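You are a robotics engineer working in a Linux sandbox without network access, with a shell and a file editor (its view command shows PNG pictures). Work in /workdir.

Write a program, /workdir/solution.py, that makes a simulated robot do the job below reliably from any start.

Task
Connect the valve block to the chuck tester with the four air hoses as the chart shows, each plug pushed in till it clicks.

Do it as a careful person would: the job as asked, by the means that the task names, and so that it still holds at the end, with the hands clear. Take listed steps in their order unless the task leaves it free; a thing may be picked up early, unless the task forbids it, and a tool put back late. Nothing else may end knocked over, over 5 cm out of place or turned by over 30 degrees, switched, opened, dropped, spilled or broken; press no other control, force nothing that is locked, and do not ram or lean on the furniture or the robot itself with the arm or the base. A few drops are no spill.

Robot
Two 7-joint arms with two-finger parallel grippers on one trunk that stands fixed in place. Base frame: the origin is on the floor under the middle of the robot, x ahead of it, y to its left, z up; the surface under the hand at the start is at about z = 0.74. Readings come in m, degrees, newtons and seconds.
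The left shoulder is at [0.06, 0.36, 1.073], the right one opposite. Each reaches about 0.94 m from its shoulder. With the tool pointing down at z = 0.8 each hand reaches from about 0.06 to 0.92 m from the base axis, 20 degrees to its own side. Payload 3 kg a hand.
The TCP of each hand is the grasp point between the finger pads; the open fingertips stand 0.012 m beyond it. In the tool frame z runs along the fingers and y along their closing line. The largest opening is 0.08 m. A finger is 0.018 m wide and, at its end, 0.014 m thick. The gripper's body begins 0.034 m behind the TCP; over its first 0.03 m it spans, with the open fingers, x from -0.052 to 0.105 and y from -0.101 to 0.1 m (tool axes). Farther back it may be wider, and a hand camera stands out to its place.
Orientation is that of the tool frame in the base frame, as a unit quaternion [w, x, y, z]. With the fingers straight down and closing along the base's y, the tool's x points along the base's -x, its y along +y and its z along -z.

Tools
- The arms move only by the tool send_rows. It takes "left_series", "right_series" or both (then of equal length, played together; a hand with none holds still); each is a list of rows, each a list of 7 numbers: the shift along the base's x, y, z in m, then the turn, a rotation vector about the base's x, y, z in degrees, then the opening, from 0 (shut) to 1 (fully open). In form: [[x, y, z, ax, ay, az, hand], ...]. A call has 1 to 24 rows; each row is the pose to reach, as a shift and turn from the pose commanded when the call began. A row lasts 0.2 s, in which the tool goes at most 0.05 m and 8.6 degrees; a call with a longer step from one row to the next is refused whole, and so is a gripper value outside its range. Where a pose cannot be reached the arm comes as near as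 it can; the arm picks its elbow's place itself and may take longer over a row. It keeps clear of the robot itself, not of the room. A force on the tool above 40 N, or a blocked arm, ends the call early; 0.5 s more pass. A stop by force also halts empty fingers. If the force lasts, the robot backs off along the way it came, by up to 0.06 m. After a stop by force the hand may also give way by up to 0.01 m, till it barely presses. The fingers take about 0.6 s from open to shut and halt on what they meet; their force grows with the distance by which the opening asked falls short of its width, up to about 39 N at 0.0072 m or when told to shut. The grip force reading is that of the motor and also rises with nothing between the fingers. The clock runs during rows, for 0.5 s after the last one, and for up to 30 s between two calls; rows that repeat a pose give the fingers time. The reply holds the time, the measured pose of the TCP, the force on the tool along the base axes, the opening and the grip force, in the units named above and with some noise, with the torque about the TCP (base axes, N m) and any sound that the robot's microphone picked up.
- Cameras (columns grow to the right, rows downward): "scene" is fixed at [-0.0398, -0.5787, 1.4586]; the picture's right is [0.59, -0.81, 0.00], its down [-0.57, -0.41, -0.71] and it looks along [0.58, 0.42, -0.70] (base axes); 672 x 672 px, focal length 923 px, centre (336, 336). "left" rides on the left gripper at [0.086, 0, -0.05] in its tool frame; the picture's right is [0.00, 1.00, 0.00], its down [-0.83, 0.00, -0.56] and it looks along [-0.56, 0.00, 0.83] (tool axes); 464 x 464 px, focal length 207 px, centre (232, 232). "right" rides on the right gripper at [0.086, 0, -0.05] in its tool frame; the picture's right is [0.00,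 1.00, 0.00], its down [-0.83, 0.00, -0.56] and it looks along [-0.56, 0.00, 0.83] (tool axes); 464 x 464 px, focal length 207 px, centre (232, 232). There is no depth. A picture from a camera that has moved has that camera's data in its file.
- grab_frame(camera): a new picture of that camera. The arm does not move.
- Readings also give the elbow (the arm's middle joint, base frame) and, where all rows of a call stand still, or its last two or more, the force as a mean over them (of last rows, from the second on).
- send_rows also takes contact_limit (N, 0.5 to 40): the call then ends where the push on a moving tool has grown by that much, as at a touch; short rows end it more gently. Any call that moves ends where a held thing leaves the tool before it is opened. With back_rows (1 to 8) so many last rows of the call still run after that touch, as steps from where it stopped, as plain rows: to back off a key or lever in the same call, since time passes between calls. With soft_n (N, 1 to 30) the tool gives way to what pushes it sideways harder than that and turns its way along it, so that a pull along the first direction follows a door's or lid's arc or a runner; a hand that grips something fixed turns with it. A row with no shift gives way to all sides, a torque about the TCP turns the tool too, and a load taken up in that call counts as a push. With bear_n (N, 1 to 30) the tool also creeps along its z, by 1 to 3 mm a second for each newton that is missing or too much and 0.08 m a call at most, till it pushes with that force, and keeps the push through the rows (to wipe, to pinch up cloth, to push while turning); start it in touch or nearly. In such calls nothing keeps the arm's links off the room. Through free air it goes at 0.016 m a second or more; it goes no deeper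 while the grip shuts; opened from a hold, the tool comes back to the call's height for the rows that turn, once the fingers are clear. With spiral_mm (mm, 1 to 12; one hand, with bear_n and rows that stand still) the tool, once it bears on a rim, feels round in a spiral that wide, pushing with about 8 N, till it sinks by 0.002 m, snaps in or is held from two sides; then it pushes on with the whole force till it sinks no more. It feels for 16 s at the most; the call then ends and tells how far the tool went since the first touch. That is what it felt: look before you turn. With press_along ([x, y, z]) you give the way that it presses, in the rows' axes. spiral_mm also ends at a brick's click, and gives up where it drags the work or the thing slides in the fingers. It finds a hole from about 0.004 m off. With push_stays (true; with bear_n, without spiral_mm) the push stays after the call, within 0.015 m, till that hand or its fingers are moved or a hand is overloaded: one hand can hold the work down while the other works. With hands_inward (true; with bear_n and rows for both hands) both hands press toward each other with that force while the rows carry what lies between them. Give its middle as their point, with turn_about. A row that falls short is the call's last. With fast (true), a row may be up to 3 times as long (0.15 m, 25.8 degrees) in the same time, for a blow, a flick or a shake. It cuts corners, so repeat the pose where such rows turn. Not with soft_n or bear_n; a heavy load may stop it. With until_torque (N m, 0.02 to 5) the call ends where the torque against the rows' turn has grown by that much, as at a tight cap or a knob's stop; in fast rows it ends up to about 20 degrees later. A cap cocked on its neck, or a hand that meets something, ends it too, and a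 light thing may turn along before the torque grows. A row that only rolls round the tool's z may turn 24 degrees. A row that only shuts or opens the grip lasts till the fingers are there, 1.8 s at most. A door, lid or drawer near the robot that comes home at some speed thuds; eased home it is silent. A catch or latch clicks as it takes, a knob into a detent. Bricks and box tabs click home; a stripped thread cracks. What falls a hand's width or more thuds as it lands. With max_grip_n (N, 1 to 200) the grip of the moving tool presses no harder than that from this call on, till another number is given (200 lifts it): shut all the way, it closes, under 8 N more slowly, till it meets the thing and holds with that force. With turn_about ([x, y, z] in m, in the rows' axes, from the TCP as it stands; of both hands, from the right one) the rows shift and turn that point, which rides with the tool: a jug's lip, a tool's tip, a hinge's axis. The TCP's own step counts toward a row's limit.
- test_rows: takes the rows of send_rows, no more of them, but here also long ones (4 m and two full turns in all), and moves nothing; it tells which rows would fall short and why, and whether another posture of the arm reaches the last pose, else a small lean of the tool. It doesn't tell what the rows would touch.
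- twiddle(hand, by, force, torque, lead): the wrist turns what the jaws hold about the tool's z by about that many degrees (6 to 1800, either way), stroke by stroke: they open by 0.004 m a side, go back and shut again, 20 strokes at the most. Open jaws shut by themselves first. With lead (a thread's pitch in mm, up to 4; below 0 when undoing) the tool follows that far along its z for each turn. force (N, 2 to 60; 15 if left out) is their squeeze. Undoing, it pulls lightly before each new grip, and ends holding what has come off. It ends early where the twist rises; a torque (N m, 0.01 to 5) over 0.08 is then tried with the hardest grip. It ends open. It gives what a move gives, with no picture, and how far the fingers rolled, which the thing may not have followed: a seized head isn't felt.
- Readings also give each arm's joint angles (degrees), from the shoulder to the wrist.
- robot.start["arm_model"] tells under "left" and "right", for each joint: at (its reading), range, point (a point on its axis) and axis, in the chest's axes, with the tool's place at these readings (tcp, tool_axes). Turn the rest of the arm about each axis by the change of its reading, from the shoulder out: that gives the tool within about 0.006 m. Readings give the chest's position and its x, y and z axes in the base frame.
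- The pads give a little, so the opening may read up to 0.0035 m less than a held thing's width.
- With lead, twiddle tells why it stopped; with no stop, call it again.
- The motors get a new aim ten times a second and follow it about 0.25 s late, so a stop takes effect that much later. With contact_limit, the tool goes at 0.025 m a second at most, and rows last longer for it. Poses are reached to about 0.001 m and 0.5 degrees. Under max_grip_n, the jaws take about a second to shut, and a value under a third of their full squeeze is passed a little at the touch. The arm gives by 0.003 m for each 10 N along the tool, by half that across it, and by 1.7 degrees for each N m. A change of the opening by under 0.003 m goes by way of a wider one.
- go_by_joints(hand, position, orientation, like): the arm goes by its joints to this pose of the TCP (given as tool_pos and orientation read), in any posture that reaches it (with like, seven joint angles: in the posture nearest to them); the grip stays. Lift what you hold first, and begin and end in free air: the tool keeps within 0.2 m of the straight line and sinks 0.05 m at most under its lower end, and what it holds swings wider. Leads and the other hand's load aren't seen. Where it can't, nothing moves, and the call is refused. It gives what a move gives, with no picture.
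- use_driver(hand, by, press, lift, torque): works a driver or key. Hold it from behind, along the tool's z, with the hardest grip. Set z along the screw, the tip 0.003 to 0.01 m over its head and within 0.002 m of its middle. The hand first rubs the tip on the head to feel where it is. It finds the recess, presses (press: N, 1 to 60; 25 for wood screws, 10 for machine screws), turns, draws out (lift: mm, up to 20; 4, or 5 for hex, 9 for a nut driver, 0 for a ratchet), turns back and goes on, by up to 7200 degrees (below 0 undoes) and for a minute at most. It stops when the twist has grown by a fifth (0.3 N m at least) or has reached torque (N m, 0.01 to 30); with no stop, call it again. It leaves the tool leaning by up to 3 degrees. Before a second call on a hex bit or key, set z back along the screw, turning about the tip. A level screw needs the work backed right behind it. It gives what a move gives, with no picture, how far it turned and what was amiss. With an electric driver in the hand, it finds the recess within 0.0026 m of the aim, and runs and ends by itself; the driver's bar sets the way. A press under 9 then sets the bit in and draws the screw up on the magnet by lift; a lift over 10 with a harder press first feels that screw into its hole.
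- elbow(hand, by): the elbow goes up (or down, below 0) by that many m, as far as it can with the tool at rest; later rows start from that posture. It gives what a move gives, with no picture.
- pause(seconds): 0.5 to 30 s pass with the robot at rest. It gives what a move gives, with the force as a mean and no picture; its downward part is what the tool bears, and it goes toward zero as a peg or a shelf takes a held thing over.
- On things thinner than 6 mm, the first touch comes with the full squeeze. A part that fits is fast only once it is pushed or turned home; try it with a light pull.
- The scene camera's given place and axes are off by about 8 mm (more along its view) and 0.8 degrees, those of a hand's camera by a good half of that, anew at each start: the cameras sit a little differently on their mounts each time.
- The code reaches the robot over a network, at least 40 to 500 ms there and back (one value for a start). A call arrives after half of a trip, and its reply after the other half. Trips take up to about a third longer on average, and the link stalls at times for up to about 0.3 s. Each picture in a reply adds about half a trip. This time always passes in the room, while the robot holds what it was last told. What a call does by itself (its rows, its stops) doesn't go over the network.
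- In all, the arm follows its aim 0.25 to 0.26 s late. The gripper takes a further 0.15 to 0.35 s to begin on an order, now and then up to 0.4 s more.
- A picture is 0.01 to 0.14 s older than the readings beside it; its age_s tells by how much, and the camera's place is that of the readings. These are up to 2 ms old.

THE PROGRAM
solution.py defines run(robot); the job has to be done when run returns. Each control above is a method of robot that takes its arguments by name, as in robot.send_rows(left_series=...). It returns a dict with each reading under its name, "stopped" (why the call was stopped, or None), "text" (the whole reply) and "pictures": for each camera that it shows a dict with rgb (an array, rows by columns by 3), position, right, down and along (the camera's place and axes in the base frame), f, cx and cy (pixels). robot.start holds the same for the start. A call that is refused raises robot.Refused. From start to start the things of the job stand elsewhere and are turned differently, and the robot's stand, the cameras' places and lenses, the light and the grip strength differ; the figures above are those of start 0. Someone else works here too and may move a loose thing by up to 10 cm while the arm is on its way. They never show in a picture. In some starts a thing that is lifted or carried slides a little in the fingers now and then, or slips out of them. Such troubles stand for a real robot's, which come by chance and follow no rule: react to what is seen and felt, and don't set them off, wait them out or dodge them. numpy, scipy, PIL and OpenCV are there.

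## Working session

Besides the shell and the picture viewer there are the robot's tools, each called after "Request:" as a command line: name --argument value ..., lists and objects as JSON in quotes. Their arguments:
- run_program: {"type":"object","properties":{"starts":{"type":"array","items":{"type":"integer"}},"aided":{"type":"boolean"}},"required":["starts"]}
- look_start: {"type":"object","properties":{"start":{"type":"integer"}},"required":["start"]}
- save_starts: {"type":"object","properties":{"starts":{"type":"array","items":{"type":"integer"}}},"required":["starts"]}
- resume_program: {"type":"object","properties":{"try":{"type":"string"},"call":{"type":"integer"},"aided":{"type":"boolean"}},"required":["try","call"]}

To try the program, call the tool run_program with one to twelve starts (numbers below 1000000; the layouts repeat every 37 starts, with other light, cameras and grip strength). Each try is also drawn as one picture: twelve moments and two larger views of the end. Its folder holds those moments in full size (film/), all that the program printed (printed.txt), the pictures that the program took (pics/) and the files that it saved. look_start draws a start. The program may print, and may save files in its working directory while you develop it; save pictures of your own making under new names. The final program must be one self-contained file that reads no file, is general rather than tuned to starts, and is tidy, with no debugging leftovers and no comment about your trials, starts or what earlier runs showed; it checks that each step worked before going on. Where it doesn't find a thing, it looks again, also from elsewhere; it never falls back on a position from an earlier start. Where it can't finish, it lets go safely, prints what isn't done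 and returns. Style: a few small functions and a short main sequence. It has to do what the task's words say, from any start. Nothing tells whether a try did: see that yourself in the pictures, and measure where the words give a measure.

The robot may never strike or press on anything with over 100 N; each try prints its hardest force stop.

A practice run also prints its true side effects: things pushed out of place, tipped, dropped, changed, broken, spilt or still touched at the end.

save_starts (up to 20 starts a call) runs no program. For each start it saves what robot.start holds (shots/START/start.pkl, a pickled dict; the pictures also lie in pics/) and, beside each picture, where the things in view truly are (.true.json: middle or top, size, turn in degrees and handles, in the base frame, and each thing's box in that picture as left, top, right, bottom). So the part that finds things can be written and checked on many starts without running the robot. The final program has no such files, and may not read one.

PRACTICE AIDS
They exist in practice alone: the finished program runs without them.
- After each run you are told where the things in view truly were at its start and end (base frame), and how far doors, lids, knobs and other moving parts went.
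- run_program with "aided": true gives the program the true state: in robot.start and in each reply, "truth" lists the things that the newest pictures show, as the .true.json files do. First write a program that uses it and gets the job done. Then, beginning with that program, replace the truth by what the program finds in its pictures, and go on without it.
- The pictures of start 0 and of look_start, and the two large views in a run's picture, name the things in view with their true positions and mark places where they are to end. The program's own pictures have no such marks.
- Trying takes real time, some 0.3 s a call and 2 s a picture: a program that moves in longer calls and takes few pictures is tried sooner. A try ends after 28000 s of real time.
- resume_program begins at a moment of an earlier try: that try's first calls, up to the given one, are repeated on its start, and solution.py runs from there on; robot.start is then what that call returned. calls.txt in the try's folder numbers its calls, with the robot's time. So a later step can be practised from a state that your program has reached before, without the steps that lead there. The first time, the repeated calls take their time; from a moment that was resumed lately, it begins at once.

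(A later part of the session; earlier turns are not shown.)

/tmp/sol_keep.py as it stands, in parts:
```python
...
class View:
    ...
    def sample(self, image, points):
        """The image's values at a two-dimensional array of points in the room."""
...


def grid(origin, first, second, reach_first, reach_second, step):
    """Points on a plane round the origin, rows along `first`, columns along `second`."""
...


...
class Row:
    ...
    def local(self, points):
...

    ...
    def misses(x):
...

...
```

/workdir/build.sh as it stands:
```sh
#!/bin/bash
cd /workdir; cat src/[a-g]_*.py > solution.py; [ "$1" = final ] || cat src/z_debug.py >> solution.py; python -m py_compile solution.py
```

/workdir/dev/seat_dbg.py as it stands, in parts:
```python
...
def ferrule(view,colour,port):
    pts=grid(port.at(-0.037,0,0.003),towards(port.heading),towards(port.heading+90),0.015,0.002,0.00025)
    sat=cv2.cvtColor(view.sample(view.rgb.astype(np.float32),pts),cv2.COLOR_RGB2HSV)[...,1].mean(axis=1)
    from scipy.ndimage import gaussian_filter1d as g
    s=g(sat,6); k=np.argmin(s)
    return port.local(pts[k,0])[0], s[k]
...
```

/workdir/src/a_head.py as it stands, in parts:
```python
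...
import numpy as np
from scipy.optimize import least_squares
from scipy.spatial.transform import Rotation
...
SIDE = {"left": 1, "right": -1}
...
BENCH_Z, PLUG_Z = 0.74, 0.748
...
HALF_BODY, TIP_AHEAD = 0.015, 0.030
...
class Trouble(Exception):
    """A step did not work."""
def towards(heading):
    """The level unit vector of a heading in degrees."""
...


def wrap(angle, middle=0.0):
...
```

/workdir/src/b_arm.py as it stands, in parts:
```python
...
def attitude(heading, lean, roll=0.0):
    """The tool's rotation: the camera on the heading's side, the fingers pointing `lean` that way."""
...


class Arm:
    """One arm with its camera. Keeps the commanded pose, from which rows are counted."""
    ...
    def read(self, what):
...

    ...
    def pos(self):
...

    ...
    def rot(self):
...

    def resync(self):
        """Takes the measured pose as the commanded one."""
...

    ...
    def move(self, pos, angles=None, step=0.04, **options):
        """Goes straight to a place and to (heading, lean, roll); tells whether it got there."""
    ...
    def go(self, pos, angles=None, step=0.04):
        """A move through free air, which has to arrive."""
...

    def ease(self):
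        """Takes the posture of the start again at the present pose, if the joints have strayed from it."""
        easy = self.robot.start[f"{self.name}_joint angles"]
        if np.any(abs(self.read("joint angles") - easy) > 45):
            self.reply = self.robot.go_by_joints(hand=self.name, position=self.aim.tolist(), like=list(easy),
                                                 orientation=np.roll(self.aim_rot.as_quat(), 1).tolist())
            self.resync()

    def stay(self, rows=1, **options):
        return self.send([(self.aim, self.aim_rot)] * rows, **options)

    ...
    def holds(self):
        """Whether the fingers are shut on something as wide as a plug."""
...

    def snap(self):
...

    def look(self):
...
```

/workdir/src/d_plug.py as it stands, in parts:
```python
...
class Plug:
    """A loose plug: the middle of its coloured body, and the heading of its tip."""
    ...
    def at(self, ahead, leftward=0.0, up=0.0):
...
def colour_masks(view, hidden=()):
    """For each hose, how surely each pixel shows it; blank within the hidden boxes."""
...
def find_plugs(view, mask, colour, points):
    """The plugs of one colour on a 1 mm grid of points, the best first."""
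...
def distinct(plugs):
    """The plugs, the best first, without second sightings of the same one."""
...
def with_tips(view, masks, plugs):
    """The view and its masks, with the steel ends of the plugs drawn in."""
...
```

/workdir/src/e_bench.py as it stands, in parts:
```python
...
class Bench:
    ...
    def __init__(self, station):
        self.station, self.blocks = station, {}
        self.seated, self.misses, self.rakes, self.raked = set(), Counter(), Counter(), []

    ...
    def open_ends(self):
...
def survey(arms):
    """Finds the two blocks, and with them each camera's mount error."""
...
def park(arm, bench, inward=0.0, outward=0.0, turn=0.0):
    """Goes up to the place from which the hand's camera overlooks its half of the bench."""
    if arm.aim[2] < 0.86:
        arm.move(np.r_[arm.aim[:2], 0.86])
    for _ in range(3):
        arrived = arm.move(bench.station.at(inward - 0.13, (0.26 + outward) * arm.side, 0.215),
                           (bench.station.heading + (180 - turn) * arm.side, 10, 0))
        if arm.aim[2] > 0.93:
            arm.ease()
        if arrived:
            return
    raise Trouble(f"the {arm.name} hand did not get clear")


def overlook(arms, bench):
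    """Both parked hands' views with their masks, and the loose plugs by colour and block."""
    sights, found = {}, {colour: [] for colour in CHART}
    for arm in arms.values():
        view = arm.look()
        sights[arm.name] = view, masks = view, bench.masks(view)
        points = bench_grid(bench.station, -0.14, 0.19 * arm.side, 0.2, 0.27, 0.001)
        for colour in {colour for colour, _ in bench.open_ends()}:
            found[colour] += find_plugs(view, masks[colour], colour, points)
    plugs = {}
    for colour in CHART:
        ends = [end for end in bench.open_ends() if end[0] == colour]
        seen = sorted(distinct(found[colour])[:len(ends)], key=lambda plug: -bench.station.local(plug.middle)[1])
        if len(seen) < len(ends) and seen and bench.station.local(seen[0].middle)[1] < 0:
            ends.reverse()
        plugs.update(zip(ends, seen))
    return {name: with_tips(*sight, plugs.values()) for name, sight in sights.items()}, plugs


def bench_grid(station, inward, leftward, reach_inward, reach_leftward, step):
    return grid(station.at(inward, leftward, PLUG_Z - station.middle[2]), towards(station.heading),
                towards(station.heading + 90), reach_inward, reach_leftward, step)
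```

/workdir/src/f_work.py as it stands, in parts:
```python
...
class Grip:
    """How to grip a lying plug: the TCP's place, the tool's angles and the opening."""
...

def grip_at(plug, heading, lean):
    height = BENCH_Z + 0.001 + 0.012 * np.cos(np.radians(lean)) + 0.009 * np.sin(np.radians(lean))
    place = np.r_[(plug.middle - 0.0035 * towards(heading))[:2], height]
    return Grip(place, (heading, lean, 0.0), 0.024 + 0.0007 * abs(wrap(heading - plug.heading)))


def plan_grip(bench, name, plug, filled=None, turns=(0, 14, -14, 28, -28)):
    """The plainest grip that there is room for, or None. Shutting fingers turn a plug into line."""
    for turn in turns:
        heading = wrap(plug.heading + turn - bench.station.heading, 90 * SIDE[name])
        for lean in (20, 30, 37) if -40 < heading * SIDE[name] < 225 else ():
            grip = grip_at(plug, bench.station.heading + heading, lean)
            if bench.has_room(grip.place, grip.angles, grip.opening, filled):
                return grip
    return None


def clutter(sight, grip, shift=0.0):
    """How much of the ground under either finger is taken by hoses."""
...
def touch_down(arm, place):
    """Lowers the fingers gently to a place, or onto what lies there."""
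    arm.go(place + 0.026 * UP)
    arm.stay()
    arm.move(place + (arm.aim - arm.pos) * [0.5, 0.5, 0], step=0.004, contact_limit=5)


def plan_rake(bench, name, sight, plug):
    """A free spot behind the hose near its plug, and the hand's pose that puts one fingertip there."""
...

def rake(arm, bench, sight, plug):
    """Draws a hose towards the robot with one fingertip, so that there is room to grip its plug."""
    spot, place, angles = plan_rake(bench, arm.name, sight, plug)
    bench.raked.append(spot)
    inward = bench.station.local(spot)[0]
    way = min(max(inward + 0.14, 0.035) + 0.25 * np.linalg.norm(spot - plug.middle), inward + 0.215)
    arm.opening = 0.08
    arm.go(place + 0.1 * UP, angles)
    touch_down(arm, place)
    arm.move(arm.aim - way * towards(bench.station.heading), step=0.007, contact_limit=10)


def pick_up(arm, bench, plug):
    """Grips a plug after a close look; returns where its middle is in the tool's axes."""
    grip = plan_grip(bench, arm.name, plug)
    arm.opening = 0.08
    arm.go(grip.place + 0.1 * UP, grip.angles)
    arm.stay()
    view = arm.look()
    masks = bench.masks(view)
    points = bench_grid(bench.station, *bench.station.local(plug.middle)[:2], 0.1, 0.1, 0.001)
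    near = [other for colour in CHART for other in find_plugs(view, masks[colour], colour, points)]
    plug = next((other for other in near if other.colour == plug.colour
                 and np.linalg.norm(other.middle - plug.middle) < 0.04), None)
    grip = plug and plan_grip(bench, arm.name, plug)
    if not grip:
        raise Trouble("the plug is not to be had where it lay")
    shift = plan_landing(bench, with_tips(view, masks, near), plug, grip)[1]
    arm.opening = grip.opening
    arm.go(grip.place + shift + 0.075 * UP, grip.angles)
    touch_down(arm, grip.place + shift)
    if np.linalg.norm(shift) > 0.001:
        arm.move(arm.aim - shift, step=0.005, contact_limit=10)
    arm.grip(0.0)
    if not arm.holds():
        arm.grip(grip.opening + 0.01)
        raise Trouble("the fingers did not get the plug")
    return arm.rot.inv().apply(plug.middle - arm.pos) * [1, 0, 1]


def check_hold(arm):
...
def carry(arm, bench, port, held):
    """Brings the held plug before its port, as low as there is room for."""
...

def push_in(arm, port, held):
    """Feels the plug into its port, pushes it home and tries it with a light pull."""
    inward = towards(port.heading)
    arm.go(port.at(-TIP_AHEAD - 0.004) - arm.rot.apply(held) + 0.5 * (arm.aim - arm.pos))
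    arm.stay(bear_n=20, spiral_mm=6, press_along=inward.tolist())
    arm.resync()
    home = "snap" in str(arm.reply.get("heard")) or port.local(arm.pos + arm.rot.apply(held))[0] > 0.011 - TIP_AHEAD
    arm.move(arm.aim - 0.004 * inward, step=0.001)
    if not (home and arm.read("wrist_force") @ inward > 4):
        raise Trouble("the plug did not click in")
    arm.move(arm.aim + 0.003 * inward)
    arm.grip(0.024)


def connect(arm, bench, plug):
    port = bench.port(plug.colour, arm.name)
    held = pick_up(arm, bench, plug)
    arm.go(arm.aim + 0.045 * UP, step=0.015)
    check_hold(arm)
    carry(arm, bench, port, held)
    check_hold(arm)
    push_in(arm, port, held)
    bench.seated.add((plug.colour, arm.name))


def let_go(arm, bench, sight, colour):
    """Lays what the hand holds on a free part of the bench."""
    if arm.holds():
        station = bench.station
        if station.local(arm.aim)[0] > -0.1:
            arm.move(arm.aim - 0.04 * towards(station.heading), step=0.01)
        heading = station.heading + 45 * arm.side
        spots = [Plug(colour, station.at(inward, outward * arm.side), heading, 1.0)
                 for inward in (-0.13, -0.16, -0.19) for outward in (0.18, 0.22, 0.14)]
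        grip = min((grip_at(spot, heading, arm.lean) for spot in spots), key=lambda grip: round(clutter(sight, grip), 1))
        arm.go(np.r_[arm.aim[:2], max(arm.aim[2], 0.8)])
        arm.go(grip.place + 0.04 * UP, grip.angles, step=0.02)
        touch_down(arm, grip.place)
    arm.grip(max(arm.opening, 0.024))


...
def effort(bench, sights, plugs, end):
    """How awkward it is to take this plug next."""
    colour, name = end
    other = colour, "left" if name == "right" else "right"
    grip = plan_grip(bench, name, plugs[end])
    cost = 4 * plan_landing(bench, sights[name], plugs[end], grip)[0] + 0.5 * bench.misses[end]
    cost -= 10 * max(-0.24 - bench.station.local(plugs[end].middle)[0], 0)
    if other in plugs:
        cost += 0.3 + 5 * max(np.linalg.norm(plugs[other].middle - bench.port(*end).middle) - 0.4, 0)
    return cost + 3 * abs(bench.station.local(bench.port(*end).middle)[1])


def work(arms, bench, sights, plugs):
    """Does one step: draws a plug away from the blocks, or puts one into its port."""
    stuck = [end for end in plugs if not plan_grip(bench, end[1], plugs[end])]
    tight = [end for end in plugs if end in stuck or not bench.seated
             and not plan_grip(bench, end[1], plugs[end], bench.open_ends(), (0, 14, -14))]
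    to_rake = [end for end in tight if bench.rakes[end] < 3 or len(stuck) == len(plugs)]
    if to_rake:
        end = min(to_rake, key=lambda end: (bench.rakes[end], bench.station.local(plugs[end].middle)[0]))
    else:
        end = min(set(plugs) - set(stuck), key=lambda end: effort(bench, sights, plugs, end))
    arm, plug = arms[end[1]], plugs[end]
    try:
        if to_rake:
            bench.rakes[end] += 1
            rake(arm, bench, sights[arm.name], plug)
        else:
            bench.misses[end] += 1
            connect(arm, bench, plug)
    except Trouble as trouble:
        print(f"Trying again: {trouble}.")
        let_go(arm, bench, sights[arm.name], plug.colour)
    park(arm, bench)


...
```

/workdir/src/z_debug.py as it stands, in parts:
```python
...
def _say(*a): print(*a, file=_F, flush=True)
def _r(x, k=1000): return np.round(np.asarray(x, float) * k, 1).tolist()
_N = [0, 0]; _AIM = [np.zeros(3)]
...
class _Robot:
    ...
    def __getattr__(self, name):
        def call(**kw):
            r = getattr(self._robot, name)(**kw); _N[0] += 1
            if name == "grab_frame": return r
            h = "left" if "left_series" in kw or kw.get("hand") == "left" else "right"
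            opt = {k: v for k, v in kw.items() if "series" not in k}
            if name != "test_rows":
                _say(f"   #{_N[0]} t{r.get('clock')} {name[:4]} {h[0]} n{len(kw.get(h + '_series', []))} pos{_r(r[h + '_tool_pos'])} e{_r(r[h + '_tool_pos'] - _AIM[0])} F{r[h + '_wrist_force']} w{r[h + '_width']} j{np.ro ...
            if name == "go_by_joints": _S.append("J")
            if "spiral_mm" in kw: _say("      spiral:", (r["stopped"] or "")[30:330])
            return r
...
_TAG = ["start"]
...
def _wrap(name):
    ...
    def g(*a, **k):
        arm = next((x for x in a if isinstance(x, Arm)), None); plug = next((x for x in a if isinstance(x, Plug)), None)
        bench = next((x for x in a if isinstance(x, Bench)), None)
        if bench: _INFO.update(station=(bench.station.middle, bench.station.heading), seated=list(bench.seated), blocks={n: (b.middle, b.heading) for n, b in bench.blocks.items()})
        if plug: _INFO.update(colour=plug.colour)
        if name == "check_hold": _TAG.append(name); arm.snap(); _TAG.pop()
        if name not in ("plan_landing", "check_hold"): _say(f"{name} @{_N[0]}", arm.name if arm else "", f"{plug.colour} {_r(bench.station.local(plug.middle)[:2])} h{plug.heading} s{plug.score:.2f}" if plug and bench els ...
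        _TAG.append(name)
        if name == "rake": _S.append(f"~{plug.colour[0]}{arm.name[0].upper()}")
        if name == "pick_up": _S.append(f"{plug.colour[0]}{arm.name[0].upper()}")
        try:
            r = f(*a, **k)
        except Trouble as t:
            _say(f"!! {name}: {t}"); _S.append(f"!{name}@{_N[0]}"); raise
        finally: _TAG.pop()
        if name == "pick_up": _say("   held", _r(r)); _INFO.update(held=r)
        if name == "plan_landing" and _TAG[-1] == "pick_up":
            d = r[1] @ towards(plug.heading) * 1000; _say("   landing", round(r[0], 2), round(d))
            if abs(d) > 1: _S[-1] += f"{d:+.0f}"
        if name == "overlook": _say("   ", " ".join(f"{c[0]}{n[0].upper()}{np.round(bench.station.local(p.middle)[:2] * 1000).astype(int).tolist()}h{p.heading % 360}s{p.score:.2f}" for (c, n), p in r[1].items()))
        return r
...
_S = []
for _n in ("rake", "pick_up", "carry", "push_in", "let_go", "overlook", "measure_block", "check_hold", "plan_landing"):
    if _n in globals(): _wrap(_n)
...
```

```bash
cd /workdir; python - <<'E'
def sub(f,a,b):
    s=open(f).read(); assert a in s,(f,a); open(f,'w').write(s.replace(a,b))
def between(f,a,b,new):
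    s=open(f).read(); i=s.index(a); j=s.index(b,i) if b else len(s); open(f,'w').write(s[:i]+new+s[j:])
sub('src/a_head.py','UP = np','''# Joint angles in degrees, far from all limits and with the elbow a little outward.
EASY_POSTURE = [-5.0, -10.0, 20.0, 140.0, 5.0, 60.0, 5.0]
UP = np''')
between('src/b_arm.py','    def ease','    def stay','''    def fly(self, pos, angles):
        """A move high above the bench, ended by the joints where they have strayed towards their limits."""
        if not self.move(pos, angles):
            self.move(pos)
        elif np.all(abs(self.read("joint angles") - EASY_POSTURE)[:6] < 35):
            return
        try:
            self.reply = self.robot.go_by_joints(hand=self.name, position=pos.tolist(), like=EASY_POSTURE,
                                                 orientation=np.roll(attitude(*angles).as_quat(), 1).tolist())
        except self.robot.Refused as refusal:
            raise Trouble(f"the {self.name} hand did not get clear") from refusal
        self.heading = angles[0]
        self.resync()

''')
between('src/e_bench.py','    for _ in range(3):\n        arrived','def overlook','''    arm.fly(bench.station.at(inward - 0.13, (0.26 + outward) * arm.side, 0.215),
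            (bench.station.heading + (180 - turn) * arm.side, 10, 0))


''')
between('src/e_bench.py','def overlook','def bench_grid','''def overlook(arms, bench):
    """Both parked hands' views with their masks, and the plugs that are still to be pushed in."""
    views = {name: arm.look() for name, arm in arms.items()}
    plugs = {}
    for colour, name in list(bench.seated):
        port = bench.port(colour, name)
        gap = port_gap(views[name], colour, port)
        if gap is None:
            bench.seated.remove((colour, name))
        elif gap > 0.003:
            plugs[colour, name] = Plug(colour, port.at(-HALF_BODY - gap), port.heading, 1.0)
    masks = {name: bench.masks(view) for name, view in views.items()}
    for colour in {colour for colour, _ in bench.open_ends()}:
        ends = [end for end in bench.open_ends() if end[0] == colour]
        found = distinct([plug for name, side in SIDE.items() for plug in find_plugs(
            views[name], masks[name][colour], colour, bench_grid(bench.station, -0.14, 0.19 * side, 0.2, 0.27, 0.001))])
        found = sorted(found[:len(ends)], key=lambda plug: -bench.station.local(plug.middle)[1])
        if len(found) < len(ends) and found and bench.station.local(found[0].middle)[1] < 0:
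            ends.reverse()
        plugs.update(zip(ends, found))
    return {name: with_tips(views[name], masks[name], plugs.values()) for name in SIDE}, plugs


''')
open('src/d_plug.py','a').write('''def port_gap(view, colour, port):
    """How far a plug stands out of its port, judged by the grey ferrule behind its body; None if it is not there."""
    line = grid(port.at(-0.034, 0, 0.003), towards(port.heading), towards(port.heading + 90), 0.024, 0.002, 0.00025)
    if view.sample(colour_masks(view)[colour], line[-40:]).mean() < 0.5:
        return None
    saturation = cv2.cvtColor(view.sample(view.rgb.astype(np.float32), line), cv2.COLOR_RGB2HSV)[..., 1]
    ferrule = line[np.argmin(gaussian_filter1d(saturation.mean(axis=1), 6)[:-40]), 0]
    return -0.032 - port.local(ferrule)[0]


''')
sub('src/a_head.py','from scipy.optimize','from scipy.ndimage import gaussian_filter1d\nfrom scipy.optimize')
between('src/f_work.py','def grip_at','def plan_grip','''def grip_at(plug, heading, lean):
    tips_below = 0.012 * np.cos(np.radians(lean)) + 0.009 * np.sin(np.radians(lean))
    place = plug.middle - 0.0035 * towards(heading) + (tips_below - 0.0062) * UP
    return Grip(place, (heading, lean, 0.0), 0.024 + 0.0007 * abs(wrap(heading - plug.heading)))


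''')
sub('src/f_work.py','arm.move(place + (arm.aim - arm.pos) * [0.5, 0.5, 0], step=0.004, contact_limit=5)','arm.move(place + 0.5 * (arm.aim - arm.pos), step=0.003, contact_limit=5)')
sub('src/f_work.py','''    arm.grip(0.0)
    if not arm.holds():
        arm.grip(grip.opening + 0.01)
        raise Trouble("the fingers did not get the plug")
    return arm.rot.inv().apply(plug.middle - arm.pos) * [1, 0, 1]
''','''    return shut_on(arm, plug)


def shut_on(arm, plug):
    """Shuts the fingers on a plug; returns where its middle is in the tool's axes."""
    opening = arm.opening
    arm.grip(0.0)
    if not arm.holds():
        arm.grip(opening + 0.004)
        raise Trouble("the fingers did not get the plug")
    return arm.rot.inv().apply(plug.middle - arm.pos) * [1, 0, 1]
''')
between('src/f_work.py','def push_in','def let_go','''def push_in(arm, port, held):
    """Feels the plug into its port and pushes it till it clicks."""
    check_hold(arm)
    arm.go(port.at(-TIP_AHEAD - 0.004) - arm.rot.apply(held) + 0.5 * (arm.aim - arm.pos))
    for force in (22, 30):
        arm.stay(bear_n=force, spiral_mm=6, press_along=towards(port.heading).tolist())
        arm.resync()
        if "snap" in str(arm.reply.get("heard")):
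            return arm.grip(0.024)
    raise Trouble("the plug did not click in")


def connect(arm, bench, plug):
    """Takes a plug from the bench to its port."""
    port = bench.port(plug.colour, arm.name)
    held = pick_up(arm, bench, plug)
    arm.go(arm.aim + 0.045 * UP, step=0.015)
    check_hold(arm)
    carry(arm, bench, port, held)
    push_in(arm, port, held)
    bench.seated.add((plug.colour, arm.name))


def reconnect(arm, bench, plug):
    """Draws a plug that stands out of its port back, and pushes it in anew."""
    grip = grip_at(plug, plug.heading, 20)
    arm.opening = grip.opening
    arm.go(grip.place + 0.08 * UP, grip.angles)
    touch_down(arm, grip.place)
    held = shut_on(arm, plug)
    bench.seated.remove((plug.colour, arm.name))
    arm.go(arm.aim - 0.025 * towards(plug.heading), step=0.004)
    push_in(arm, bench.port(plug.colour, arm.name), held)
    bench.seated.add((plug.colour, arm.name))


''')
sub('src/f_work.py','''        spots = [Plug(colour, station.at(inward, outward * arm.side), heading, 1.0)''','''        spots = [Plug(colour, station.at(inward, outward * arm.side, PLUG_Z - station.middle[2]), heading, 1.0)''')
sub('src/f_work.py','arm.move(arm.aim - 0.04 * towards(station.heading), step=0.01)','arm.move(arm.aim - 0.04 * towards(station.heading), step=0.005)')
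between('src/f_work.py','def work',None,'''def next_step(bench, sights, plugs):
    """What to do next, and with which plug."""
    for end in bench.seated & set(plugs):
        return reconnect, end
    stuck = [end for end in plugs if not plan_grip(bench, end[1], plugs[end])]
    tight = [end for end in plugs if end in stuck or not bench.seated
             and not plan_grip(bench, end[1], plugs[end], bench.open_ends(), (0, 14, -14))]
    to_rake = [end for end in tight if bench.tries[rake, end] < 3 or len(stuck) == len(plugs)]
    if to_rake:
        return rake, min(to_rake, key=lambda end: (bench.tries[rake, end], bench.station.local(plugs[end].middle)[0]))
    return connect, min(set(plugs) - set(stuck), key=lambda end: effort(bench, sights, plugs, end))


def search(arms, bench):
    """Overlooks the bench, from other places too while a plug is missing and none is in sight."""
    for vantage in ((0, 0, 0), (-0.07, 0.08, 0), (0.05, -0.08, 25), (0, 0.1, -25)):
        for arm in arms.values():
            if any(vantage):
                park(arm, bench, *vantage)
        bench.sights, plugs = overlook(arms, bench)
        if plugs or not bench.open_ends():
            break
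    for arm in arms.values():
        if any(vantage):
            park(arm, bench)
    return plugs


def plug_all(arms, bench):
    """Works until every plug is seen home in its port, or nothing more can be done."""
    for _ in range(40):
        plugs = search(arms, bench)
        if not plugs:
            return
        step, end = next_step(bench, bench.sights, plugs)
        arm = arms[end[1]]
        bench.tries[step, end] += 1
        try:
            step(arm, bench, plugs[end])
        except Trouble as trouble:
            print(f"Trying again with the {end[0]} hose: {trouble}.")
            let_go(arm, bench, end[0])
        park(arm, bench)


def run(robot):
    arms = {name: Arm(robot, name) for name in SIDE}
    undone = ["all four hoses"]
    try:
        bench = survey(arms)
        plug_all(arms, bench)
        undone = bench.open_ends()
    except (Trouble, robot.Refused) as trouble:
        print(f"Giving up: {trouble}.")
    print("Not plugged in:", undone)
''')
s=open('src/f_work.py').read()
s=s.replace('bench.misses[end]','bench.tries[connect, end]').replace('def rake(arm, bench, sight, plug)','def rake(arm, bench, plug)').replace('plan_rake(bench, arm.name, sight, plug)\n    bench','plan_rake(bench, arm.name, bench.sights[arm.name], plug)\n    bench').replace('def let_go(arm, bench, sight, colour)','def let_go(arm, bench, colour)').replace('round(clutter(sight, grip), 1))','round(clutter(bench.sights[arm.name], grip), 1))')
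open('src/f_work.py','w').write(s)
sub('src/e_bench.py','self.seated, self.misses, self.rakes, self.raked = set(), Counter(), Counter(), []','self.seated, self.tries, self.raked, self.sights = set(), Counter(), [], {}')
sub('src/z_debug.py','("rake", "pick_up",','("reconnect", "port_gap", "rake", "pick_up",')
sub('src/z_debug.py','if name not in ("plan_landing", "check_hold")','if name not in ("plan_landing", "check_hold", "port_gap")')
sub('src/z_debug.py','''        if name == "pick_up": _S.append''','''        if name == "reconnect": _S.append(f"RE{plug.colour[0]}{arm.name[0].upper()}")
        if name == "pick_up": _S.append''')
sub('src/z_debug.py','''        if name == "overlook"''','''        if name == "port_gap": _say("   gap", a[1], None if r is None else _r(r))
        if name == "overlook"''')
sub('src/z_debug.py','''            if "spiral_mm" in kw: _say("      spiral:", (r["stopped"] or "")[30:330])''','''            if kw.get("bear_n") == 30: _S.append("(30)")
            if "passed its limit" in (r["stopped"] or ""): _S.append(f"F@{_N[0]}")''')
sub('src/z_debug.py','_TAG.append(name); arm.snap(); _TAG.pop()','pass')
E
./build.sh
```

```text
(no output)
```

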